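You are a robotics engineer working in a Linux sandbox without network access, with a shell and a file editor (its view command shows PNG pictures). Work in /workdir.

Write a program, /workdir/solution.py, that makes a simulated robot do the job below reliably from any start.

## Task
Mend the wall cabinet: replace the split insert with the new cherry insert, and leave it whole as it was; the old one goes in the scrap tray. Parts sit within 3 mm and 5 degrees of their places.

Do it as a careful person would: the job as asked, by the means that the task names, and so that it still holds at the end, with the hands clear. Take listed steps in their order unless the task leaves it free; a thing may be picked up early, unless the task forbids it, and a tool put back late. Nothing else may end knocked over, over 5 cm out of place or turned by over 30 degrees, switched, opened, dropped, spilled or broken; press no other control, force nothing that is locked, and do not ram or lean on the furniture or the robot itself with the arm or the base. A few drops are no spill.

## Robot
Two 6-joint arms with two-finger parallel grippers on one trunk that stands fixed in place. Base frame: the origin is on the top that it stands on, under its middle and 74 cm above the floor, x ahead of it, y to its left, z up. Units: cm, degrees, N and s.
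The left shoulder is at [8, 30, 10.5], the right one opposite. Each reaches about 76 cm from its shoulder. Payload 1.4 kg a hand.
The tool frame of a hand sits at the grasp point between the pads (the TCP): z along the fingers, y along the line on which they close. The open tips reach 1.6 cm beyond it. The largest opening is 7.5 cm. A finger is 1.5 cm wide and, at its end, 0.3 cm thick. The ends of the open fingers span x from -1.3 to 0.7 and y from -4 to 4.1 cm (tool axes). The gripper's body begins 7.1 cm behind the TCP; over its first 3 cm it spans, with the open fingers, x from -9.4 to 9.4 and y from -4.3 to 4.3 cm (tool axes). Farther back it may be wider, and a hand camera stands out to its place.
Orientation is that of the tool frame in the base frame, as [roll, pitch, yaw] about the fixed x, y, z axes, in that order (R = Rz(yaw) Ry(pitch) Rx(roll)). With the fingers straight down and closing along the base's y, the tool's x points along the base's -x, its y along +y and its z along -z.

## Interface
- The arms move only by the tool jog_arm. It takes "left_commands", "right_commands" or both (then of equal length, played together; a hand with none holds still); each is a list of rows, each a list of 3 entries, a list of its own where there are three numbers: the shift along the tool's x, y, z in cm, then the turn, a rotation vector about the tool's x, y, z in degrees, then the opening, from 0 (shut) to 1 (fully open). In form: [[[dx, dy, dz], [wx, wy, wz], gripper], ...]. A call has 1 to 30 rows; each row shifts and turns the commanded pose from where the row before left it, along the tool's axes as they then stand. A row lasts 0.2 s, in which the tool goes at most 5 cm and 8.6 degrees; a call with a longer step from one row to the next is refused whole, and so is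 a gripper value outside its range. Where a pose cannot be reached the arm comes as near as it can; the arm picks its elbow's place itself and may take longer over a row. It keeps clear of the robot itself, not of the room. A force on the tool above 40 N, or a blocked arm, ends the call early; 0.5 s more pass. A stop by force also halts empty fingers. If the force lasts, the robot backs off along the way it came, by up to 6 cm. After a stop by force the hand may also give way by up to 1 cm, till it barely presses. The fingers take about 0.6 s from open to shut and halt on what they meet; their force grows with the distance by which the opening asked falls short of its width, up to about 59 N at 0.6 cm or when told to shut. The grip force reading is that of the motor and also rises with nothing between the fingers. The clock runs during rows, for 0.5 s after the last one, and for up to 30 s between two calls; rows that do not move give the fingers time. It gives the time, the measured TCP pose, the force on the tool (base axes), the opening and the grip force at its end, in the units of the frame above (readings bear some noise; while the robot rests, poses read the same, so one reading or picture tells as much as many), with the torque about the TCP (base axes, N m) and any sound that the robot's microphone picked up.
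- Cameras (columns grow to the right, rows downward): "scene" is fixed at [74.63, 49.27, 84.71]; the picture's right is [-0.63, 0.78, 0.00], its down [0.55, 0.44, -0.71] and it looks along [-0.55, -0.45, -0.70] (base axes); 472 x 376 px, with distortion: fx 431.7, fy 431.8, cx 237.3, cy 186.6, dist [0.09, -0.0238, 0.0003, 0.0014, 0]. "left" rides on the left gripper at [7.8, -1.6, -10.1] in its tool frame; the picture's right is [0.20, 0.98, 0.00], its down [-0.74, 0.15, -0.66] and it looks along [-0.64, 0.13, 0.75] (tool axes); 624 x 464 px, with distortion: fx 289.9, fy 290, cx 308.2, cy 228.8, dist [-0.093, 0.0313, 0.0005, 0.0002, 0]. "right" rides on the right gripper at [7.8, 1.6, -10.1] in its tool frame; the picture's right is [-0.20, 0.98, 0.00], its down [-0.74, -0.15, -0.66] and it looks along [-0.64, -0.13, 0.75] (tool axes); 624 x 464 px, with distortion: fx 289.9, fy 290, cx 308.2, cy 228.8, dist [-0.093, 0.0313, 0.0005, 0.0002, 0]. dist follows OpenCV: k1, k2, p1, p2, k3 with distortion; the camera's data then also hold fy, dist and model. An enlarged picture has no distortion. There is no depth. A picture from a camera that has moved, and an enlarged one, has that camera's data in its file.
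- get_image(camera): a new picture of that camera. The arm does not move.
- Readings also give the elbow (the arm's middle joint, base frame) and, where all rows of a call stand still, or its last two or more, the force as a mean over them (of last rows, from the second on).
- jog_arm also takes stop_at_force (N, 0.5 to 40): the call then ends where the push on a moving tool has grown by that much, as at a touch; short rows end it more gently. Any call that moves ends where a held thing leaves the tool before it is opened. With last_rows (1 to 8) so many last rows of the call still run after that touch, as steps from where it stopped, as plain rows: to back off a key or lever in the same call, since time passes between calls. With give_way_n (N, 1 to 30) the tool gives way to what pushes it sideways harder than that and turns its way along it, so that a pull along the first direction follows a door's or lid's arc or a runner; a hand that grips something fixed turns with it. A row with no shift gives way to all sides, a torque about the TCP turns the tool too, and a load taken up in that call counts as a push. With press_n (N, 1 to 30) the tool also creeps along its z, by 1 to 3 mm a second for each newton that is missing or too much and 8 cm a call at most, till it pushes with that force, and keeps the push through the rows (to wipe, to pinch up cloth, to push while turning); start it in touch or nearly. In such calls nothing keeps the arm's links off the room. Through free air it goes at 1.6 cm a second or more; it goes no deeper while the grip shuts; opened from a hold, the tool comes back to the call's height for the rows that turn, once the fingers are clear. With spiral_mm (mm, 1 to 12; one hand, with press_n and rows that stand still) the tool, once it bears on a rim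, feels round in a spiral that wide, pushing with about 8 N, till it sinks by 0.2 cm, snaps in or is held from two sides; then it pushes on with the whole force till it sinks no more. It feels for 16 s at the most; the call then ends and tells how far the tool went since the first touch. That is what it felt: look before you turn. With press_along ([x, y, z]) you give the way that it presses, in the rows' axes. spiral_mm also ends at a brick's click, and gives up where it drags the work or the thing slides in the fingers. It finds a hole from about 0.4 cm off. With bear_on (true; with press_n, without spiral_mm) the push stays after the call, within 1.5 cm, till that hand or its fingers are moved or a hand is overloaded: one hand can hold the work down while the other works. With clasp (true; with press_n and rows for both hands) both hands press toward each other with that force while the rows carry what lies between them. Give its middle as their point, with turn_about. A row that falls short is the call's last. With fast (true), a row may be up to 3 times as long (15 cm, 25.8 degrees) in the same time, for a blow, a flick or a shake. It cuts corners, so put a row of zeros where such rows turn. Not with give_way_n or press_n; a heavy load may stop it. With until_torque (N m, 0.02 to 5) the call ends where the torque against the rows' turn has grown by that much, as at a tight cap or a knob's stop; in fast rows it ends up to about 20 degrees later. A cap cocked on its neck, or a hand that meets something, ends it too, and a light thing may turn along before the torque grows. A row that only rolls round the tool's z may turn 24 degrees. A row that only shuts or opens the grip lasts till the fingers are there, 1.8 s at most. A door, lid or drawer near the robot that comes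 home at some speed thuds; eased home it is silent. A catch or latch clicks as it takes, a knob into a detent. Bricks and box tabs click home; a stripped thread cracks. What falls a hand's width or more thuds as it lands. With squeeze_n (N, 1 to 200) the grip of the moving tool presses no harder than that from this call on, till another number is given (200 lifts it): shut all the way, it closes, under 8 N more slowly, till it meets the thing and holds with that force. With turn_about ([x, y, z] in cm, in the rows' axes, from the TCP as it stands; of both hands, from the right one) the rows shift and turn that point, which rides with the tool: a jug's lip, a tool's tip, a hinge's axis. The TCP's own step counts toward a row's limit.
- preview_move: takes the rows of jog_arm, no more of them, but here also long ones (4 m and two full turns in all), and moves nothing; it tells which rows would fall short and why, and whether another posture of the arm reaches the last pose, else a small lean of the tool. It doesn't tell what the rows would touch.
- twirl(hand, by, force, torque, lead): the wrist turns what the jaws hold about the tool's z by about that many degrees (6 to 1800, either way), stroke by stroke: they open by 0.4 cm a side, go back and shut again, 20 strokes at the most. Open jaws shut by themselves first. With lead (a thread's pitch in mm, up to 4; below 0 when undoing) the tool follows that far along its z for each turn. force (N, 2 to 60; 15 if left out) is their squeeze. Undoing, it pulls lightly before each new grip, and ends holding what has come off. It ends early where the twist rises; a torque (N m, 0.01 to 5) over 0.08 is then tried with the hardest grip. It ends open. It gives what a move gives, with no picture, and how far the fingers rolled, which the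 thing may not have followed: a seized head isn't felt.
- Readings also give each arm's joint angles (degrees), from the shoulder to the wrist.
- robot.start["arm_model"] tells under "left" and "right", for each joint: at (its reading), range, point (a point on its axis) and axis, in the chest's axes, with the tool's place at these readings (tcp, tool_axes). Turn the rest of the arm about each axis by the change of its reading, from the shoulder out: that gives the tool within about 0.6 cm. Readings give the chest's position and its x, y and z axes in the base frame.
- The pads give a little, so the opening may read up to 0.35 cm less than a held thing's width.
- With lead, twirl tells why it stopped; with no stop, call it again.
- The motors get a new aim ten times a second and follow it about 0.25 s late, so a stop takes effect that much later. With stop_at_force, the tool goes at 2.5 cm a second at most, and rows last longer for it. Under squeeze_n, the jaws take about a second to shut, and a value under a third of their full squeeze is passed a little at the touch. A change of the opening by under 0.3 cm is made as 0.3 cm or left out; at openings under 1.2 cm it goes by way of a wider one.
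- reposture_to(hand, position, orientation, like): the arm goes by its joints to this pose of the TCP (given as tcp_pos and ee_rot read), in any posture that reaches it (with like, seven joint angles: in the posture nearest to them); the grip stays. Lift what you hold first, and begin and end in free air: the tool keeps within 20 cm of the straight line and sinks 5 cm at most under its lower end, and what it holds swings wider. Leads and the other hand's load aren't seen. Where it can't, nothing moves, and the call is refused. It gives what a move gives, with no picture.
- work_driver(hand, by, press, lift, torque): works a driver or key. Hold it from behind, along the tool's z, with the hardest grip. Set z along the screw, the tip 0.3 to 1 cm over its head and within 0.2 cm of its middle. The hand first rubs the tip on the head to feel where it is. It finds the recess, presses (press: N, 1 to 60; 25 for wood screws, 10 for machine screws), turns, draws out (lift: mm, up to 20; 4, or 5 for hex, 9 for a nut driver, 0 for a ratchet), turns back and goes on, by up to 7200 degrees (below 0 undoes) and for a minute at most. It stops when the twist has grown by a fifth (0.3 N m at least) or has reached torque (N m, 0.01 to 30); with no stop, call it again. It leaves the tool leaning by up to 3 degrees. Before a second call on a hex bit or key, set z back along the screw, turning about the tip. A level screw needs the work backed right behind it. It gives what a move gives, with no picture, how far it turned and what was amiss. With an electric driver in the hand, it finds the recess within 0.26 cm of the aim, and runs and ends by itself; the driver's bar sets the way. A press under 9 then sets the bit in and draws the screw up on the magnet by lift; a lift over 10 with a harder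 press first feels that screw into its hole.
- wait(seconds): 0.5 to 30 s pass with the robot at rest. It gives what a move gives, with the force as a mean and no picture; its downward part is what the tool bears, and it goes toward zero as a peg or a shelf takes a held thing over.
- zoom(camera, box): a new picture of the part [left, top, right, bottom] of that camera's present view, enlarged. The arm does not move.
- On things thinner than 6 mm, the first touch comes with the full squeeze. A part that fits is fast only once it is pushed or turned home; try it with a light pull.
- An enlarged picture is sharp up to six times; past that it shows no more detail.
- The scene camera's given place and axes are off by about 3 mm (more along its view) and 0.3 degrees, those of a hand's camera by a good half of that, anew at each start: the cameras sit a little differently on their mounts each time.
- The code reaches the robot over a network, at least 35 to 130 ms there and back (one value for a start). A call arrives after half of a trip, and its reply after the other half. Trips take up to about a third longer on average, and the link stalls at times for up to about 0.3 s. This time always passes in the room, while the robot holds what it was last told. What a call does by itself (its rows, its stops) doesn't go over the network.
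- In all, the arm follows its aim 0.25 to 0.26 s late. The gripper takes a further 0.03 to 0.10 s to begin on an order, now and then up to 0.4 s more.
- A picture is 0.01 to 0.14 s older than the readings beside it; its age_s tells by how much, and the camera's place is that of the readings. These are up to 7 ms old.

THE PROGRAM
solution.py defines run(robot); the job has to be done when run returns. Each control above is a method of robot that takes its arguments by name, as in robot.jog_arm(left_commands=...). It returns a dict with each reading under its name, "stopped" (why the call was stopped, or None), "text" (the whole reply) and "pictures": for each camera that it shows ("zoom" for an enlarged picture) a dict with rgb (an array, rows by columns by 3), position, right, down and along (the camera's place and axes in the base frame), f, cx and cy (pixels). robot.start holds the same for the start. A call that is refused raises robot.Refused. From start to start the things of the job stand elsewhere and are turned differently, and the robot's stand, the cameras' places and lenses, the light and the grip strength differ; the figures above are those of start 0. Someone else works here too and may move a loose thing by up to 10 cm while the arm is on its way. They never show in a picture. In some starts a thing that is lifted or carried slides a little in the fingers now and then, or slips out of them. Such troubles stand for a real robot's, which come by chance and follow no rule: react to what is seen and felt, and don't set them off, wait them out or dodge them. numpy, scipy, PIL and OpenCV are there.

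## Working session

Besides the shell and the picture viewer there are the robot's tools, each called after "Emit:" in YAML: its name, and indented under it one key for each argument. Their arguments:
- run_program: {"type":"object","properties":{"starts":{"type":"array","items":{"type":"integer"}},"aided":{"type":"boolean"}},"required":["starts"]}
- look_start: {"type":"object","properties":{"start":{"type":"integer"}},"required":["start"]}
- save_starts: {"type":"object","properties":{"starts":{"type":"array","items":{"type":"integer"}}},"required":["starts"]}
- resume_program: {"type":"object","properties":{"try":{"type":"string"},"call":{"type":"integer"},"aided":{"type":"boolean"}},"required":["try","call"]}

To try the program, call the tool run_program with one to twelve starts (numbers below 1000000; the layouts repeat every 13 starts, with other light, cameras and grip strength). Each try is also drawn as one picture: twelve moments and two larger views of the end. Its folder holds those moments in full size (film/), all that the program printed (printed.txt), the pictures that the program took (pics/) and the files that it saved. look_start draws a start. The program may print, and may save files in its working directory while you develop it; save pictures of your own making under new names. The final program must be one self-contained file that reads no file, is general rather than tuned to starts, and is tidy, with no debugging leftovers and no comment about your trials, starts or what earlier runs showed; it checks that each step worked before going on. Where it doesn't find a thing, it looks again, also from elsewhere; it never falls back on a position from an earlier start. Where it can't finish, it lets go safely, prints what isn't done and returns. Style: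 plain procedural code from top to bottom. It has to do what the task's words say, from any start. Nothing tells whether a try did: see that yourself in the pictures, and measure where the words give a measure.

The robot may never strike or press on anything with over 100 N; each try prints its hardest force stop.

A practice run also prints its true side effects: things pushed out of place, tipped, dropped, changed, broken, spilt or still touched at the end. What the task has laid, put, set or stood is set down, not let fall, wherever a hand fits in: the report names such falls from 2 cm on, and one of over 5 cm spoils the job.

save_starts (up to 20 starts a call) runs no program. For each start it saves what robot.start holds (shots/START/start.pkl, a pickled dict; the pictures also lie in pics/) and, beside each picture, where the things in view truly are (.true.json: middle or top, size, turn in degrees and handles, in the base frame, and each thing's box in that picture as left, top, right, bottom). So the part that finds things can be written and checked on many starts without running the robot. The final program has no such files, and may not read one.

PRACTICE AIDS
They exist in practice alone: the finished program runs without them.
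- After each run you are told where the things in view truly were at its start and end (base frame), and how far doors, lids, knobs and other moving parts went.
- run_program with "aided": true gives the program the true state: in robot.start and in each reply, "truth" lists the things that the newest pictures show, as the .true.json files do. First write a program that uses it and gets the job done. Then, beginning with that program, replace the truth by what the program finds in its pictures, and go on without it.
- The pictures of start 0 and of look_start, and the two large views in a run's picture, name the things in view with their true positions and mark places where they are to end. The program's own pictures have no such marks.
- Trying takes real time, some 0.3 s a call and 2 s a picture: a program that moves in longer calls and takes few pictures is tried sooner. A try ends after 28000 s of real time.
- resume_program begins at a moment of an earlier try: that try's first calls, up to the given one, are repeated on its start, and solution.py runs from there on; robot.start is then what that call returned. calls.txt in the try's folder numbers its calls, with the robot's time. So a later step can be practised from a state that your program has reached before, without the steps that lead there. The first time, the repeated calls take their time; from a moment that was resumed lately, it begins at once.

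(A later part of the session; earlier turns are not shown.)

Emit:
run_program:
  starts: [400,401,402,403,404,405,406,407,408,409,410,411]

```text
start 400: the program ran to its end; ended at 718 s after 363 calls; force stops 0; side effects: none; picture: runs/028_start400/film.png
truly, at the start (base frame, cm): wall cabinet carcass middle [15.9, -4.3, 10.7], turned 91.0 degrees; long rail middle [20.5, -4.2, 2.2], turned 91.0 degrees; long rail middle [20.5, -4.2, 19.6], turned 91.0 degrees; tenoned rail middle [20.5, -4.2, 10.9], turned 91.0 degrees; short muntin middle [20.5, -4.2, 6.6], turned 91.0 degrees; long stile middle [20.2, 9.0, 10.9], turned 91.0 degrees; short muntin middle [20.5, -4.2, 15.2], turned 91.0 degrees; cherry insert middle [20.3, 2.4, 6.5], turned 91.0 degrees; cherry insert middle [20.6, -10.7, 15.1], turned 91.0 degrees; cherry insert middle [29.0, 27.2, 3.7], turned 90.0 degrees; cabinet top board middle [15.9, -4.3, 22.4], turned 91.0 degrees; split insert middle [20.3, 2.4, 15.1], turned 91.0 degrees; scrap tray top [21.7, 41.5, 0.4], turned 90.0 degrees; scrap tray middle [21.7, 41.5, 1.1], turned 90.0 degrees; cotton rag middle [57.0, -68.5, 14.3], its own corners [[69.4, -55.6, 14.1], [45.3, -55.8, 14.2], [44.8, -81.3, 14.1], [69.5, -81.4, 14.2]], 96% lying open
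truly, at the end (base frame, cm): wall cabinet carcass middle [15.9, -4.3, 10.7], turned 91.0 degrees; long rail middle [20.5, -4.2, 2.2], turned 91.0 degrees; long rail middle [20.5, -4.2, 19.6], turned 91.0 degrees; tenoned rail middle [20.5, -4.3, 10.9], turned 91.0 degrees; long stile middle [20.8, -17.4, 10.9], turned -90.0 degrees; short muntin middle [20.5, -4.3, 6.6], turned 91.0 degrees; long stile middle [20.3, 9.0, 10.9], turned 91.0 degrees; short muntin middle [20.5, -4.2, 15.2], turned 91.0 degrees; cherry insert middle [20.6, -10.8, 6.5], turned 91.0 degrees; cherry insert middle [20.4, 2.3, 6.5], turned 91.0 degrees; cherry insert middle [20.6, -10.8, 15.1], turned 91.0 degrees; cherry insert middle [20.4, 2.3, 15.1], turned 91.0 degrees; cabinet top board middle [15.9, -4.3, 22.4], turned 91.0 degrees; split insert middle [21.7, 40.6, 0.6], turned -180.0 degrees; scrap tray top [21.7, 41.6, 0.4], turned 90.0 degrees; scrap tray middle [21.7, 41.6, 1.1], turned 90.0 degrees
The cabinet is mended.

start 401: the program ran to its end; ended at 561 s after 189 calls; force stops 0; side effects: none; picture: runs/028_start401/film.png
truly, at the start (base frame, cm): wall cabinet carcass middle [15.8, 2.7, 10.7], turned 79.0 degrees; long rail middle [20.3, 1.8, 2.2], turned 79.0 degrees; long rail middle [20.3, 1.8, 19.6], turned 79.0 degrees; tenoned rail middle [20.3, 1.8, 10.9], turned 79.0 degrees; long stile middle [17.7, -11.1, 10.9], turned -101.0 degrees; short muntin middle [20.3, 1.8, 6.6], turned 79.0 degrees; long stile middle [22.9, 14.8, 10.9], turned 79.0 degrees; short muntin middle [20.3, 1.8, 15.2], turned 79.0 degrees; cherry insert middle [19.0, -4.6, 6.5], turned 79.0 degrees; cherry insert middle [21.6, 8.2, 6.5], turned 79.0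 degrees; cherry insert middle [19.0, -4.6, 15.1], turned 79.0 degrees; cherry insert middle [34.0, 27.2, 3.7], turned 90.0 degrees; cabinet top board middle [15.8, 2.7, 22.4], turned 79.0 degrees; split insert middle [21.6, 8.2, 15.1], turned 79.0 degrees; scrap tray top [26.7, 41.5, 0.4], turned 90.0 degrees; scrap tray middle [26.7, 41.5, 1.1], turned 90.0 degrees
truly, at the end (base frame, cm): wall cabinet carcass middle [15.2, 0.6, 10.7], turned 74.0 degrees; long rail middle [19.9, -0.6, 2.3], turned 74.0 degrees; long rail middle [19.8, -50.3, 2.7], turned 1.0 degrees; tenoned rail middle [22.7, -1.5, 10.5], turned 74.0 degrees; long stile middle [19.1, -14.2, 10.6], turned -106.0 degrees; short muntin middle [21.3, -1.0, 6.5], turned 74.0 degrees; long stile middle [26.2, 11.3, 10.6], turned 74.0 degrees; short muntin middle [24.1, -1.9, 14.6], turned 74.0 degrees; cherry insert middle [19.5, -7.3, 6.4], turned 74.0 degrees; cherry insert middle [23.0, 5.2, 6.4], turned 74.0 degrees; cherry insert middle [22.2, -8.2, 14.5], turned 74.0 degrees; cherry insert middle [38.4, 8.8, 0.2], turned 90.0 degrees; shelf unit middle [16.5, 7.3, 5.8], turned 74.0 degrees; cabinet top board middle [19.7, -51.8, 1.9], turned 1.0 degrees; split insert middle [26.8, 40.6, 0.6], turned -180.0 degrees; scrap tray top [26.7, 41.5, 0.4], turned 90.0 degrees
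Trying again: the carcass is not where it was.
Stopped: the carcass was not found again. Not done: fit the new insert; put back the top rail; put back the top board; see that the cabinet is whole.

start 402: the program ran to its end; ended at 746 s after 358 calls; force stops 0; side effects: none; picture: runs/028_start402/film.png
truly, at the start (base frame, cm): wall cabinet carcass middle [18.3, -3.2, 10.7], turned 88.0 degrees; long rail middle [22.9, -3.3, 2.2], turned 88.0 degrees; tenoned rail middle [22.9, -3.3, 10.9], turned 88.0 degrees; long stile middle [22.5, -16.5, 10.9], turned -92.0 degrees; short muntin middle [22.9, -3.3, 6.6], turned 88.0 degrees; long stile middle [23.3, 9.9, 10.9], turned 88.0 degrees; short muntin middle [22.9, -3.3, 15.2], turned 88.0 degrees; cherry insert middle [22.7, -9.9, 6.5], turned 88.0 degrees; cherry insert middle [23.1, 3.2, 6.5], turned 88.0 degrees; cherry insert middle [22.7, -9.9, 15.1], turned 88.0 degrees; cherry insert middle [29.0, 22.2, 3.7], turned 90.0 degrees; cabinet top board middle [18.3, -3.2, 22.4], turned 88.0 degrees; split insert middle [23.1, 3.2, 15.1], turned 88.0 degrees; scrap tray top [21.7, 36.5, 0.4], turned 90.0 degrees; scrap tray middle [21.7, 36.5, 1.1], turned 90.0 degrees; duster middle [15.0, 63.9, 1.9], its own corners [[3.6, 60.3, 0.1], [13.1, 63.7, 0.1], [24.8, 75.0, 0.1], [16.6, 56.1, 0.1]], 27% lying open
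truly, at the end (base frame, cm): wall cabinet carcass middle [19.0, -1.9, 10.7], turned 92.0 degrees; long rail middle [23.6, -1.8, 2.2], turned 92.0 degrees; long rail middle [23.6, -1.8, 19.6], turned 92.0 degrees; tenoned rail middle [23.6, -1.8, 10.9], turned 91.0 degrees; long stile middle [24.0, -15.0, 10.9], turned -88.0 degrees; short muntin middle [23.6, -1.8, 6.6], turned 92.0 degrees; long stile middle [23.3, 11.4, 10.9], turned 91.0 degrees; short muntin middle [23.6, -1.8, 15.2], turned 91.0 degrees; cherry insert middle [23.8, -8.4, 6.5], turned 92.0 degrees; cherry insert middle [23.4, 4.7, 6.5], turned 92.0 degrees; cherry insert middle [23.8, -8.4, 15.1], turned 92.0 degrees; cherry insert middle [23.5, 4.7, 15.1], turned 91.0 degrees; cabinet top board middle [19.0, -1.9, 22.4], turned 92.0 degrees; split insert middle [22.7, 36.0, 0.6], turned 176.0 degrees; scrap tray top [21.7, 36.6, 0.4], turned 90.0 degrees; scrap tray middle [21.7, 36.6, 1.1], turned 90.0 degrees
The cabinet is mended.

start 403: the program ran to its end; ended at 647 s after 352 calls; force stops 0; side effects: none; picture: runs/028_start403/film.png
truly, at the start (base frame, cm): wall cabinet carcass middle [18.6, -2.9, 10.7], turned 97.0 degrees; long rail middle [23.2, -2.4, 2.2], turned 97.0 degrees; long rail middle [23.2, -2.4, 19.6], turned 97.0 degrees; tenoned rail middle [23.2, -2.4, 10.9], turned 97.0 degrees; long stile middle [24.8, -15.5, 10.9], turned -83.0 degrees; short muntin middle [23.2, -2.4, 6.6], turned 97.0 degrees; long stile middle [21.6, 10.7, 10.9], turned 97.0 degrees; short muntin middle [23.2, -2.4, 15.2], turned 97.0 degrees; cherry insert middle [24.0, -8.9, 6.5], turned 97.0 degrees; cherry insert middle [22.4, 4.1, 6.5], turned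 97.0 degrees; cherry insert middle [24.0, -8.9, 15.1], turned 97.0 degrees; cherry insert middle [29.0, 22.2, 3.7], turned 90.0 degrees; cabinet top board middle [18.6, -2.9, 22.4], turned 97.0 degrees; split insert middle [22.4, 4.1, 15.1], turned 97.0 degrees; scrap tray top [21.7, 36.5, 0.4], turned 90.0 degrees; scrap tray middle [21.7, 36.5, 1.1], turned 90.0 degrees
truly, at the end (base frame, cm): wall cabinet carcass middle [18.6, -3.0, 10.7], turned 97.0 degrees; long rail middle [23.2, -2.4, 2.2], turned 97.0 degrees; long rail middle [23.2, -2.4, 19.6], turned 97.0 degrees; tenoned rail middle [23.2, -2.4, 10.9], turned 97.0 degrees; long stile middle [24.8, -15.5, 10.9], turned -83.0 degrees; short muntin middle [23.2, -2.4, 6.6], turned 97.0 degrees; long stile middle [21.6, 10.7, 10.9], turned 97.0 degrees; short muntin middle [23.2, -2.4, 15.2], turned 97.0 degrees; cherry insert middle [24.0, -8.9, 6.5], turned 97.0 degrees; cherry insert middle [22.4, 4.0, 6.5], turned 97.0 degrees; cherry insert middle [24.0, -8.9, 15.1], turned 97.0 degrees; cherry insert middle [22.4, 4.1, 15.1], turned 97.0 degrees; cabinet top board middle [18.6, -3.0, 22.4], turned 97.0 degrees; split insert middle [22.7, 36.3, 0.6], turned 175.0 degrees; scrap tray top [21.7, 36.7, 0.4], turned 90.0 degrees; scrap tray middle [21.7, 36.7, 1.1], turned 90.0 degrees
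The cabinet is mended.

start 404: the program ran to its end; ended at 729 s after 373 calls; force stops 0; side effects: none; picture: runs/028_start404/film.png
truly, at the start (base frame, cm): wall cabinet carcass middle [16.2, -1.0, 10.7], turned 83.0 degrees; long rail middle [20.8, -1.6, 2.2], turned 83.0 degrees; long rail middle [20.8, -1.6, 19.6], turned 83.0 degrees; tenoned rail middle [20.8, -1.6, 10.9], turned 83.0 degrees; long stile middle [19.2, -14.7, 10.9], turned -97.0 degrees; short muntin middle [20.8, -1.6, 6.6], turned 83.0 degrees; long stile middle [22.4, 11.5, 10.9], turned 83.0 degrees; short muntin middle [20.8, -1.6, 15.2], turned 83.0 degrees; cherry insert middle [20.0, -8.1, 6.5], turned 83.0 degrees; cherry insert middle [21.6, 4.9, 6.5], turned 83.0 degrees; cherry insert middle [20.0, -8.1, 15.1], turned 83.0 degrees; cherry insert middle [29.0, 27.2, 3.7], turned 90.0 degrees; cabinet top board middle [16.2, -1.0, 22.4], turned 83.0 degrees; split insert middle [21.6, 4.9, 15.1], turned 83.0 degrees; scrap tray top [21.7, 41.5, 0.4], turned 90.0 degrees; scrap tray middle [21.7, 41.5, 1.1], turned 90.0 degrees
truly, at the end (base frame, cm): wall cabinet carcass middle [16.2, -1.2, 10.7], turned 83.0 degrees; long rail middle [20.8, -1.8, 2.2], turned 83.0 degrees; long rail middle [20.8, -1.7, 19.6], turned 83.0 degrees; tenoned rail middle [20.8, -1.8, 10.9], turned 83.0 degrees; long stile middle [19.2, -14.9, 10.9], turned -97.0 degrees; short muntin middle [20.8, -1.8, 6.6], turned 83.0 degrees; long stile middle [22.3, 11.3, 10.9], turned 83.0 degrees; short muntin middle [20.8, -1.8, 15.2], turned 83.0 degrees; cherry insert middle [20.0, -8.3, 6.5], turned 83.0 degrees; cherry insert middle [21.5, 4.7, 6.5], turned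 83.0 degrees; cherry insert middle [20.0, -8.3, 15.1], turned 83.0 degrees; cherry insert middle [21.6, 4.7, 15.1], turned 83.0 degrees; cabinet top board middle [16.2, -1.3, 22.4], turned 83.0 degrees; split insert middle [22.0, 41.5, 0.6], turned 174.0 degrees; scrap tray top [21.7, 41.9, 0.4], turned 90.0 degrees; scrap tray middle [21.7, 41.9, 1.1], turned 90.0 degrees
The cabinet is mended.

start 405: the program ran to its end; ended at 685 s after 363 calls; force stops 0; side effects: none; picture: runs/028_start405/film.png
truly, at the start (base frame, cm): wall cabinet carcass middle [20.1, -3.5, 10.7], turned 92.0 degrees; long rail middle [24.7, -3.4, 2.2], turned 92.0 degrees; long rail middle [24.7, -3.4, 19.6], turned 92.0 degrees; tenoned rail middle [24.7, -3.4, 10.9], turned 92.0 degrees; short muntin middle [24.7, -3.4, 6.6], turned 92.0 degrees; long stile middle [24.3, 9.8, 10.9], turned 92.0 degrees; short muntin middle [24.7, -3.4, 15.2], turned 92.0 degrees; cherry insert middle [24.9, -9.9, 6.5], turned 92.0 degrees; cherry insert middle [24.5, 3.2, 6.5], turned 92.0 degrees; cherry insert middle [24.9, -9.9, 15.1], turned 92.0 degrees; cherry insert middle [29.0, 22.2, 3.7], turned 90.0 degrees; cabinet top board middle [20.1, -3.5, 22.4], turned 92.0 degrees; split insert middle [24.5, 3.2, 15.1], turned 92.0 degrees; scrap tray top [21.7, 36.5, 0.4], turned 90.0 degrees; scrap tray middle [21.7, 36.5, 1.1], turned 90.0 degrees; duster middle [15.0, 63.9, 1.9], its own corners [[3.6, 60.3, 0.1], [13.1, 63.7, 0.1], [24.8, 75.0, 0.1], [16.6, 56.1, 0.1]], 27% lying open
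truly, at the end (base frame, cm): wall cabinet carcass middle [20.1, -3.6, 10.7], turned 92.0 degrees; long rail middle [24.7, -3.5, 2.2], turned 92.0 degrees; long rail middle [24.7, -3.4, 19.6], turned 92.0 degrees; tenoned rail middle [24.7, -3.5, 10.9], turned 92.0 degrees; long stile middle [25.1, -16.7, 10.9], turned -88.0 degrees; short muntin middle [24.7, -3.5, 6.6], turned 92.0 degrees; long stile middle [24.3, 9.7, 10.9], turned 92.0 degrees; short muntin middle [24.7, -3.5, 15.2], turned 92.0 degrees; cherry insert middle [24.9, -10.0, 6.5], turned 92.0 degrees; cherry insert middle [24.5, 3.1, 6.5], turned 92.0 degrees; cherry insert middle [24.9, -10.0, 15.1], turned 92.0 degrees; cherry insert middle [24.5, 3.0, 15.1], turned 92.0 degrees; cabinet top board middle [20.1, -3.6, 22.4], turned 92.0 degrees; split insert middle [22.6, 36.2, 0.6], turned 174.0 degrees; scrap tray top [21.7, 36.7, 0.4], turned 90.0 degrees; scrap tray middle [21.7, 36.7, 1.1], turned 90.0 degrees
The cabinet is mended.

start 406: the program ran to its end; ended at 703 s after 361 calls; force stops 0; side effects: none; picture: runs/028_start406/film.png
truly, at the start (base frame, cm): wall cabinet carcass middle [17.7, -3.8, 10.7], turned 81.0 degrees; long rail middle [22.2, -4.5, 2.2], turned 81.0 degrees; long rail middle [22.2, -4.5, 19.6], turned 81.0 degrees; tenoned rail middle [22.2, -4.5, 10.9], turned 81.0 degrees; long stile middle [20.2, -17.6, 10.9], turned -99.0 degrees; short muntin middle [22.2, -4.5, 6.6], turned 81.0 degrees; long stile middle [24.2, 8.5, 10.9], turned 81.0 degrees; short muntin middle [22.2, -4.5, 15.2], turned 81.0 degrees; cherry insert middle [21.2, -11.0, 6.5], turned 81.0 degrees; cherry insert middle [23.2, 2.0, 6.5], turned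 81.0 degrees; cherry insert middle [21.2, -11.0, 15.1], turned 81.0 degrees; cherry insert middle [29.0, 27.2, 3.7], turned 90.0 degrees; cabinet top board middle [17.7, -3.8, 22.4], turned 81.0 degrees; split insert middle [23.2, 2.0, 15.1], turned 81.0 degrees; scrap tray top [21.7, 41.5, 0.4], turned 90.0 degrees; scrap tray middle [21.7, 41.5, 1.1], turned 90.0 degrees
truly, at the end (base frame, cm): wall cabinet carcass middle [17.7, -4.1, 10.7], turned 81.0 degrees; long rail middle [22.2, -4.8, 2.2], turned 81.0 degrees; long rail middle [22.2, -4.8, 19.6], turned 81.0 degrees; tenoned rail middle [22.2, -4.8, 10.9], turned 81.0 degrees; long stile middle [20.2, -17.9, 10.9], turned -99.0 degrees; short muntin middle [22.2, -4.8, 6.6], turned 81.0 degrees; long stile middle [24.3, 8.2, 10.9], turned 81.0 degrees; short muntin middle [22.2, -4.8, 15.2], turned 81.0 degrees; cherry insert middle [21.2, -11.3, 6.5], turned 81.0 degrees; cherry insert middle [23.2, 1.6, 6.5], turned 81.0 degrees; cherry insert middle [21.2, -11.3, 15.1], turned 81.0 degrees; cherry insert middle [23.3, 1.6, 15.1], turned 81.0 degrees; cabinet top board middle [17.7, -4.2, 22.4], turned 81.0 degrees; split insert middle [22.1, 41.5, 0.6], turned 175.0 degrees; scrap tray top [21.8, 42.0, 0.4], turned 90.0 degrees; scrap tray middle [21.8, 42.0, 1.1], turned 90.0 degrees
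The cabinet is mended.

start 407: the program ran to its end; ended at 734 s after 432 calls; force stops 0; side effects: none; picture: runs/028_start407/film.png
truly, at the start (base frame, cm): wall cabinet carcass middle [17.6, -2.0, 10.7], turned 86.0 degrees; long rail middle [22.2, -2.4, 2.2], turned 86.0 degrees; long rail middle [22.2, -2.4, 19.6], turned 86.0 degrees; tenoned rail middle [22.2, -2.4, 10.9], turned 86.0 degrees; long stile middle [21.3, -15.5, 10.9], turned -94.0 degrees; short muntin middle [22.2, -2.4, 6.6], turned 86.0 degrees; long stile middle [23.1, 10.8, 10.9], turned 86.0 degrees; short muntin middle [22.2, -2.4, 15.2], turned 86.0 degrees; cherry insert middle [21.7, -8.9, 6.5], turned 86.0 degrees; cherry insert middle [22.7, 4.2, 6.5], turned 86.0 degrees; cherry insert middle [21.7, -8.9, 15.1], turned 86.0 degrees; cherry insert middle [34.0, 27.2, 3.7], turned 90.0 degrees; cabinet top board middle [17.6, -2.0, 22.4], turned 86.0 degrees; split insert middle [22.7, 4.2, 15.1], turned 86.0 degrees; scrap tray top [26.7, 41.5, 0.4], turned 90.0 degrees; scrap tray middle [26.7, 41.5, 1.1], turned 90.0 degrees
truly, at the end (base frame, cm): wall cabinet carcass middle [17.6, -2.2, 10.7], turned 86.0 degrees; long rail middle [22.2, -2.5, 2.2], turned 86.0 degrees; long rail middle [22.2, -2.5, 19.6], turned 86.0 degrees; tenoned rail middle [22.2, -2.5, 10.9], turned 86.0 degrees; long stile middle [21.3, -15.7, 10.9], turned -94.0 degrees; short muntin middle [22.2, -2.5, 6.6], turned 86.0 degrees; long stile middle [23.1, 10.7, 10.9], turned 85.0 degrees; short muntin middle [22.2, -2.5, 15.2], turned 86.0 degrees; cherry insert middle [21.7, -9.0, 6.5], turned 86.0 degrees; cherry insert middle [22.6, 4.0, 6.5], turned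 86.0 degrees; cherry insert middle [21.7, -9.0, 15.1], turned 86.0 degrees; cherry insert middle [22.7, 4.1, 15.1], turned 86.0 degrees; cabinet top board middle [17.6, -2.2, 22.4], turned 86.0 degrees; split insert middle [26.6, 40.6, 0.6], turned 180.0 degrees; scrap tray top [26.7, 41.6, 0.4], turned 90.0 degrees; scrap tray middle [26.7, 41.6, 1.1], turned 90.0 degrees
Trying again: the board did not go in.
The cabinet is mended.

start 408: the program ran to its end; ended at 1068 s after 502 calls; force stops 0; side effects: none; picture: runs/028_start408/film.png
truly, at the start (base frame, cm): wall cabinet carcass middle [17.3, 0.6, 10.7], turned 102.0 degrees; long rail middle [21.8, 1.6, 2.2], turned 102.0 degrees; long rail middle [21.8, 1.6, 19.6], turned 102.0 degrees; tenoned rail middle [21.8, 1.6, 10.9], turned 102.0 degrees; long stile middle [24.5, -11.4, 10.9], turned -78.0 degrees; short muntin middle [21.8, 1.6, 6.6], turned 102.0 degrees; long stile middle [19.1, 14.5, 10.9], turned 102.0 degrees; short muntin middle [21.8, 1.6, 15.2], turned 102.0 degrees; cherry insert middle [23.1, -4.8, 6.5], turned 102.0 degrees; cherry insert middle [20.4, 8.0, 6.5], turned 102.0 degrees; cherry insert middle [23.1, -4.8, 15.1], turned 102.0 degrees; cherry insert middle [34.0, 27.2, 3.7], turned 90.0 degrees; cabinet top board middle [17.3, 0.6, 22.4], turned 102.0 degrees; split insert middle [20.4, 8.0, 15.1], turned 102.0 degrees; scrap tray top [26.7, 41.5, 0.4], turned 90.0 degrees; scrap tray middle [26.7, 41.5, 1.1], turned 90.0 degrees
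truly, at the end (base frame, cm): wall cabinet carcass middle [17.3, 0.5, 10.7], turned 102.0 degrees; long rail middle [21.8, 1.5, 2.2], turned 102.0 degrees; long rail middle [21.8, 1.5, 19.6], turned 102.0 degrees; tenoned rail middle [21.8, 1.5, 10.9], turned 102.0 degrees; long stile middle [24.5, -11.5, 10.9], turned -78.0 degrees; short muntin middle [21.8, 1.5, 6.6], turned 102.0 degrees; long stile middle [19.1, 14.4, 10.9], turned 100.0 degrees; short muntin middle [21.8, 1.5, 15.2], turned 103.0 degrees; cherry insert middle [23.1, -4.9, 6.5], turned 102.0 degrees; cherry insert middle [20.4, 7.9, 6.5], turned 102.0 degrees; cherry insert middle [23.2, -4.9, 15.1], turned 102.0 degrees; cherry insert middle [20.4, 7.8, 15.1], turned 102.0 degrees; cabinet top board middle [17.3, 0.5, 22.4], turned 102.0 degrees; split insert middle [26.5, 40.5, 0.6], turned 180.0 degrees; scrap tray top [26.7, 41.5, 0.4], turned 90.0 degrees; scrap tray middle [26.7, 41.5, 1.1], turned 90.0 degrees
Trying again: the rail is not where it was.
Trying again: the left insert is not where it was.
The cabinet is mended.

start 409: the program ran to its end; ended at 649 s after 344 calls; force stops 0; side effects: none; picture: runs/028_start409/film.png
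truly, at the start (base frame, cm): wall cabinet carcass middle [17.8, -7.3, 10.7], turned 104.0 degrees; long rail middle [22.3, -6.2, 2.2], turned 104.0 degrees; long rail middle [22.3, -6.2, 19.6], turned 104.0 degrees; tenoned rail middle [22.3, -6.2, 10.9], turned 104.0 degrees; long stile middle [25.6, -18.9, 10.9], turned -76.0 degrees; short muntin middle [22.3, -6.2, 6.6], turned 104.0 degrees; long stile middle [19.0, 6.6, 10.9], turned 104.0 degrees; short muntin middle [22.3, -6.2, 15.2], turned 104.0 degrees; cherry insert middle [23.9, -12.5, 6.5], turned 104.0 degrees; cherry insert middle [20.6, 0.2, 6.5], turned 104.0 degrees; cherry insert middle [23.9, -12.5, 15.1], turned 104.0 degrees; cherry insert middle [29.0, 22.2, 3.7], turned 90.0 degrees; cabinet top board middle [17.8, -7.3, 22.4], turned 104.0 degrees; split insert middle [20.6, 0.2, 15.1], turned 104.0 degrees; scrap tray top [21.7, 36.5, 0.4], turned 90.0 degrees; scrap tray middle [21.7, 36.5, 1.1], turned 90.0 degrees
truly, at the end (base frame, cm): wall cabinet carcass middle [17.8, -7.4, 10.7], turned 104.0 degrees; long rail middle [22.3, -6.2, 2.2], turned 104.0 degrees; long rail middle [22.3, -6.2, 19.6], turned 104.0 degrees; tenoned rail middle [22.3, -6.2, 10.9], turned 105.0 degrees; long stile middle [25.6, -19.0, 10.9], turned -76.0 degrees; short muntin middle [22.3, -6.2, 6.6], turned 104.0 degrees; long stile middle [19.0, 6.6, 10.9], turned 104.0 degrees; short muntin middle [22.3, -6.2, 15.2], turned 106.0 degrees; cherry insert middle [23.9, -12.6, 6.5], turned 104.0 degrees; cherry insert middle [20.7, 0.1, 6.5], turned 105.0 degrees; cherry insert middle [24.0, -12.6, 15.1], turned 104.0 degrees; cherry insert middle [20.7, 0.1, 15.1], turned 104.0 degrees; cabinet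 top board middle [17.9, -7.4, 22.4], turned 104.0 degrees; split insert middle [22.6, 36.1, 0.6], turned 174.0 degrees; scrap tray top [21.7, 36.5, 0.4], turned 90.0 degrees; scrap tray middle [21.7, 36.5, 1.1], turned 90.0 degrees
The cabinet is mended.

start 410: the program ran to its end; ended at 657 s after 353 calls; force stops 0; side effects: none; picture: runs/028_start410/film.png
truly, at the start (base frame, cm): wall cabinet carcass middle [16.4, 2.3, 10.7], turned 73.0 degrees; long rail middle [20.8, 1.0, 2.2], turned 73.0 degrees; long rail middle [20.8, 1.0, 19.6], turned 73.0 degrees; tenoned rail middle [20.8, 1.0, 10.9], turned 73.0 degrees; long stile middle [16.9, -11.7, 10.9], turned -107.0 degrees; short muntin middle [20.8, 1.0, 6.6], turned 73.0 degrees; long stile middle [24.6, 13.6, 10.9], turned 73.0 degrees; short muntin middle [20.8, 1.0, 15.2], turned 73.0 degrees; cherry insert middle [18.8, -5.3, 6.5], turned 73.0 degrees; cherry insert middle [22.7, 7.2, 6.5], turned 73.0 degrees; cherry insert middle [18.8, -5.3, 15.1], turned 73.0 degrees; cherry insert middle [34.0, 27.2, 3.7], turned 90.0 degrees; cabinet top board middle [16.4, 2.3, 22.4], turned 73.0 degrees; split insert middle [22.7, 7.2, 15.1], turned 73.0 degrees; scrap tray top [26.7, 41.5, 0.4], turned 90.0 degrees; scrap tray middle [26.7, 41.5, 1.1], turned 90.0 degrees
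truly, at the end (base frame, cm): wall cabinet carcass middle [16.3, 2.2, 10.7], turned 73.0 degrees; long rail middle [20.7, 0.8, 2.2], turned 73.0 degrees; long rail middle [20.7, 0.8, 19.6], turned 73.0 degrees; tenoned rail middle [20.7, 0.8, 10.9], turned 73.0 degrees; long stile middle [16.8, -11.8, 10.9], turned -107.0 degrees; short muntin middle [20.7, 0.8, 6.6], turned 73.0 degrees; long stile middle [24.6, 13.4, 10.9], turned 73.0 degrees; short muntin middle [20.7, 0.8, 15.2], turned 73.0 degrees; cherry insert middle [18.8, -5.4, 6.5], turned 73.0 degrees; cherry insert middle [22.6, 7.1, 6.5], turned 73.0 degrees; cherry insert middle [18.8, -5.5, 15.1], turned 73.0 degrees; cherry insert middle [22.6, 7.0, 15.1], turned 73.0 degrees; cabinet top board middle [16.3, 2.1, 22.4], turned 73.0 degrees; split insert middle [26.6, 40.6, 0.6], turned -180.0 degrees; scrap tray top [26.7, 41.6, 0.4], turned 90.0 degrees; scrap tray middle [26.7, 41.6, 1.1], turned 90.0 degrees
The cabinet is mended.

start 411: the program ran to its end; ended at 686 s after 355 calls; force stops 0; side effects: none; picture: runs/028_start411/film.png
truly, at the start (base frame, cm): wall cabinet carcass middle [17.7, -0.5, 10.7], turned 67.0 degrees; long rail middle [21.9, -2.3, 2.2], turned 67.0 degrees; long rail middle [21.9, -2.3, 19.6], turned 67.0 degrees; tenoned rail middle [21.9, -2.3, 10.9], turned 67.0 degrees; short muntin middle [21.9, -2.3, 6.6], turned 67.0 degrees; long stile middle [27.1, 9.8, 10.9], turned 67.0 degrees; short muntin middle [21.9, -2.3, 15.2], turned 67.0 degrees; cherry insert middle [19.3, -8.3, 6.5], turned 67.0 degrees; cherry insert middle [24.5, 3.7, 6.5], turned 67.0 degrees; cherry insert middle [19.3, -8.3, 15.1], turned 67.0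 degrees; cherry insert middle [34.0, 27.2, 3.7], turned 90.0 degrees; cabinet top board middle [17.7, -0.5, 22.4], turned 67.0 degrees; split insert middle [24.5, 3.7, 15.1], turned 67.0 degrees; scrap tray top [26.7, 41.5, 0.4], turned 90.0 degrees; scrap tray middle [26.7, 41.5, 1.1], turned 90.0 degrees; cotton rag middle [62.0, -68.5, 14.3], its own corners [[74.4, -55.6, 14.1], [50.3, -55.8, 14.2], [49.8, -81.3, 14.1], [74.5, -81.4, 14.2]], 96% lying open
truly, at the end (base frame, cm): wall cabinet carcass middle [17.6, -0.7, 10.7], turned 66.0 degrees; long rail middle [21.8, -2.5, 2.2], turned 66.0 degrees; long rail middle [21.9, -2.5, 19.6], turned 66.0 degrees; tenoned rail middle [21.8, -2.5, 10.9], turned 66.0 degrees; long stile middle [16.6, -14.6, 10.9], turned -113.0 degrees; short muntin middle [21.8, -2.5, 6.6], turned 66.0 degrees; long stile middle [27.1, 9.6, 10.9], turned 66.0 degrees; short muntin middle [21.8, -2.6, 15.2], turned 67.0 degrees; cherry insert middle [19.2, -8.5, 6.5], turned 66.0 degrees; cherry insert middle [24.4, 3.5, 6.5], turned 66.0 degrees; cherry insert middle [19.2, -8.5, 15.1], turned 66.0 degrees; cherry insert middle [24.4, 3.4, 15.1], turned 66.0 degrees; cabinet top board middle [17.6, -0.6, 22.4], turned 66.0 degrees; split insert middle [26.7, 40.6, 0.6], turned 180.0 degrees; scrap tray top [26.7, 41.6, 0.4], turned 90.0 degrees; scrap tray middle [26.7, 41.6, 1.1], turned 90.0 degrees
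The cabinet is mended.
```

View /workdir/runs/028_start401/film.png

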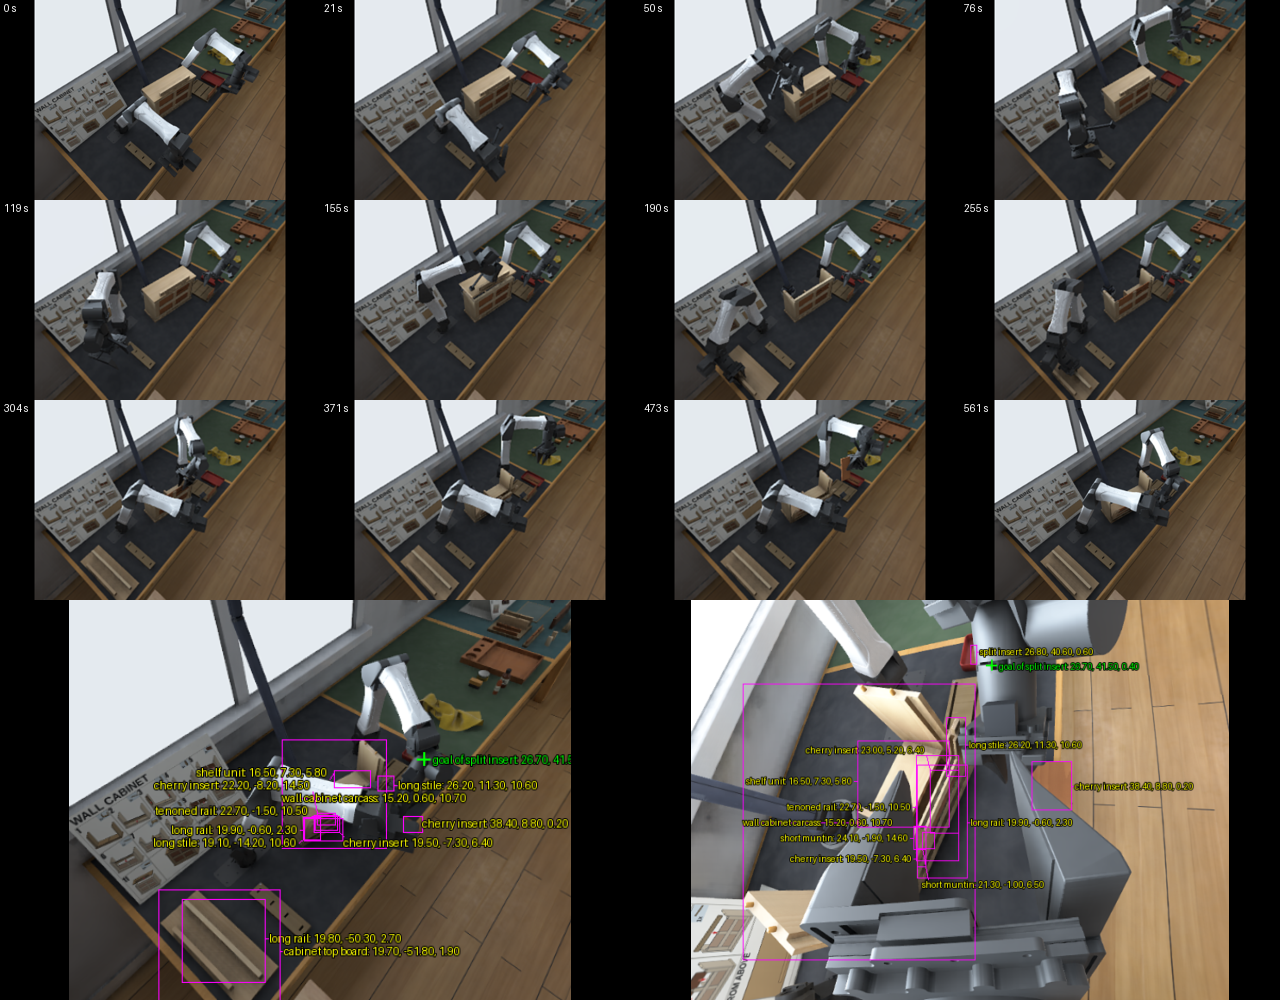

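```bash
cd /workdir && ls runs/028_start401 runs/028_start401/film && cat runs/028_start401/printed.txt && cut -c1-200 runs/028_start401/calls.txt | tail -n 110
```

```text
runs/028_start401:
calls.txt
film
film.png
pics
printed.txt
solution.py

runs/028_start401/film:
00_0s.png
01_21s.png
02_50s.png
03_76s.png
04_119s.png
05_155s.png
06_190s.png
07_255s.png
08_304s.png
09_371s.png
10_473s.png
11_561s.png
Trying again: the carcass is not where it was.
Stopped: the carcass was not found again. Not done: fit the new insert; put back the top rail; put back the top board; see that the cabinet is whole.
80 245.9 s jog_arm
81 247.7 s jog_arm
82 248.6 s jog_arm
83 248.7 s get_image
84 248.8 s zoom
85 251.2 s get_image
86 251.3 s zoom
87 254.8 s jog_arm
88 255.9 s jog_arm
89 257.3 s jog_arm
90 258.6 s jog_arm
91 259.8 s jog_arm
92 261.3 s jog_arm
93 261.4 s get_image
94 261.4 s zoom
95 270.3 s jog_arm
96 276.9 s jog_arm
97 279.6 s jog_arm
98 281.5 s jog_arm
99 288.2 s jog_arm
100 294.8 s jog_arm
101 297.5 s jog_arm
102 298.5 s jog_arm
103 298.5 s get_image
104 298.6 s get_image
105 298.6 s zoom
106 304.3 s jog_arm
107 305.2 s jog_arm
108 306.2 s jog_arm
109 307.3 s jog_arm
110 308.5 s jog_arm
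111 309.4 s jog_arm
112 311.8 s jog_arm
113 311.8 s get_image
114 311.9 s get_image
115 311.9 s zoom
116 327.9 s jog_arm
117 330.2 s jog_arm
118 331.2 s jog_arm
119 331.2 s get_image
120 331.3 s zoom
121 333.6 s get_image
122 333.7 s zoom
123 337.1 s jog_arm
124 338.0 s jog_arm
125 340.0 s jog_arm
126 341.1 s jog_arm
127 343.3 s jog_arm
128 344.6 s jog_arm
129 351.8 s jog_arm
130 358.5 s jog_arm
131 359.4 s jog_arm
132 359.5 s get_image
133 359.5 s zoom
134 363.9 s jog_arm
135 370.9 s jog_arm
136 377.5 s jog_arm
137 383.9 s jog_arm
138 384.8 s jog_arm
139 384.9 s get_image
140 384.9 s zoom
141 388.2 s jog_arm
142 389.1 s jog_arm
143 390.1 s jog_arm
144 391.0 s jog_arm
145 392.2 s jog_arm
146 393.5 s jog_arm
147 394.5 s jog_arm
148 395.8 s jog_arm
149 395.9 s get_image
150 395.9 s zoom
151 405.2 s jog_arm
152 405.2 s get_image
153 405.3 s zoom
154 407.1 s get_image
155 440.3 s jog_arm
156 446.9 s jog_arm
157 448.6 s jog_arm
158 448.7 s get_image
159 448.7 s get_image
160 448.8 s zoom
161 472.8 s jog_arm
162 472.8 s get_image
163 472.9 s get_image
164 472.9 s zoom
165 494.3 s jog_arm
166 494.4 s get_image
167 494.4 s get_image
168 494.5 s zoom
169 507.2 s jog_arm
170 507.2 s get_image
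171 507.3 s get_image
172 507.3 s zoom
173 534.2 s jog_arm
174 540.8 s jog_arm
175 543.9 s jog_arm
176 544.9 s jog_arm
177 545.8 s jog_arm
178 546.9 s jog_arm
179 548.1 s jog_arm
180 549.4 s jog_arm
181 550.6 s jog_arm
182 551.7 s jog_arm
183 552.9 s jog_arm
184 554.0 s jog_arm
185 555.2 s jog_arm
186 556.7 s jog_arm
187 558.1 s jog_arm
188 559.2 s jog_arm
189 560.6 s jog_arm
```

```bash
cd /workdir && ls runs/028_start401/pics | grep png | tr '\n' ' ' && sed -n 60,82p runs/028_start401/calls.txt && cat src/h_job.py
```

```text
000_left.png 000_right.png 000_scene.png 001_scene.png 002_zoom.png 010_left.png 011_right.png 012_zoom.png 020_left.png 021_right.png 022_zoom.png 030_left.png 031_right.png 032_scene.png 035_left.png 036_zoom.png 043_right.png 044_left.png 045_zoom.png 056_right.png 057_left.png 058_zoom.png 068_right.png 069_zoom.png 076_right.png 077_zoom.png 085_right.png 086_left.png 087_zoom.png 096_right.png 097_left.png 098_zoom.png 104_right.png 105_zoom.png 106_right.png 107_zoom.png 115_right.png 116_zoom.png 127_left.png 128_right.png 129_zoom.png 138_left.png 139_right.png 140_zoom.png 145_left.png 146_zoom.png 147_left.png 148_zoom.png 159_left.png 160_zoom.png 167_left.png 168_zoom.png 178_left.png 179_zoom.png 181_right.png 182_zoom.png 183_scene.png 188_left.png 189_right.png 190_zoom.png 193_left.png 194_right.png 195_zoom.png 197_left.png 198_right.png 199_zoom.png 202_left.png 203_right.png 204_zoom.png 60 193.8 s jog_arm
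61 200.7 s jog_arm
62 207.2 s jog_arm
63 209.0 s jog_arm
64 209.9 s jog_arm
65 210.9 s jog_arm
66 210.9 s get_image
67 211.0 s get_image
68 211.0 s zoom
69 216.1 s jog_arm
70 217.1 s jog_arm
71 218.0 s jog_arm
72 219.0 s jog_arm
73 220.3 s jog_arm
74 221.5 s jog_arm
75 223.0 s jog_arm
76 223.1 s get_image
77 223.1 s get_image
78 223.2 s zoom
79 239.3 s jog_arm
80 245.9 s jog_arm
81 247.7 s jog_arm
82 248.6 s jog_arm


# ---------------------------------------------------------------- the job

def find_all(w):
    """The hand on the rack's side is to move the inserts, the other one the board and the rail."""
    find_cabinet(w)
    w["split"] = study_cabinet(w)
    find_supplies(w)
    w["fitter"] = "left" if place_of(w, "rack")[1, 3] > 0 else "right"
    w["porter"] = other(w["fitter"])
    find_new_insert(w, w["fitter"])


def take_off_board(w):
    """Lifts the top board off its dowels and lays it on bare bench."""
    hand = w["porter"]
    spot = find_parking(w, hand, "board", plan_grip(w, hand, "board", [place_of(w, "board")])[0])
    move_part(w, hand, "board", "board", lambda: spot, lambda: park(w, hand, "board", None, spot), lambda: False)


def take_off_rail(w):
    """Lifts the top rail off its tenons and stands it on the board."""
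    hand, spot = w["porter"], pose((-1.5, 0, 1.2))
    move_part(w, hand, "rail", "rail", lambda: place_of(w, "board") @ spot,
              lambda: park(w, hand, "rail", "board", spot), lambda: w["things"]["rail"]["on"] is None)


def scrap_split_insert(w):
    hand, name = w["fitter"], w["split"]
    G = plan_grip(w, hand, name, [seat_of(w, name)])[0]
    move_part(w, hand, name, name, lambda: tray_stand(w, hand, name, G)[0], lambda: lay_in_tray(w, hand, name),
              lambda: in_tray(w, name))


def put_in(w, hand, name, seat):
    move_part(w, hand, name, seat, lambda: seat_of(w, seat), lambda: fit(w, hand, name, seat),
              lambda: not holds(w, hand) and misfit(name, untwist(inv(seat_of(w, seat)) @ place_of(w, name))) < 0.25)
    note(w, name, "carcass", SEATS[seat], SEATED)


def fit_new_insert(w):
    put_in(w, w["fitter"], "new insert", w["split"])


def put_back_rail(w):
    put_in(w, w["porter"], "rail", "rail")


def put_back_board(w):
    put_in(w, w["porter"], "board", "board")


def inspect(w):
    """Takes the hands away and sees that every part of the cabinet sits in its place."""
    for hand in HANDS:
        face(w, hand, place_of(w, "carcass"), corners(box(-6, 6, -16, 16, 8, 22)), 35, 30, 34)
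    seats = dict(SEATS, **{"new insert": SEATS[w["split"]]})
    parts = riders(w, "carcass")[1:]
    for name in parts:
        doubt(w, name, GRIPPED)
    glance(w, "carcass", *HANDS)
    for name in parts:
        count, share = seen(w, name)
        if misfit(name, untwist(inv(seats[name]) @ w["things"][name]["at"])) > 0.35 or count > 30 and share < 0.3:
            raise Trouble("the %s is not seen in its place" % name)


STEPS = [("find the cabinet, the new insert and the tray", find_all), ("take off the top board", take_off_board),
         ("take off the top rail", take_off_rail), ("lay the split insert in the tray", scrap_split_insert),
         ("fit the new insert", fit_new_insert), ("put back the top rail", put_back_rail),
         ("put back the top board", put_back_board), ("see that the cabinet is whole", inspect)]


def perform(w, step):
    """Does a step of the job, up to three times where it meets with a setback."""
    for _ in range(2):
        try:
            return step(w)
        except Setback as setback:
            print("Trying again: %s." % setback)
    return step(w)


def run(robot):
    w = begin(robot)
    for number, (_, step) in enumerate(STEPS):
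        try:
            perform(w, step)
        except (Trouble, ValueError, IndexError) as trouble:
            for hand in HANDS:
                let_go(w, hand)
            print("Stopped: %s. Not done: %s." % (trouble, "; ".join(title for title, _ in STEPS[number:])))
            return
    print("The cabinet is mended.")
```

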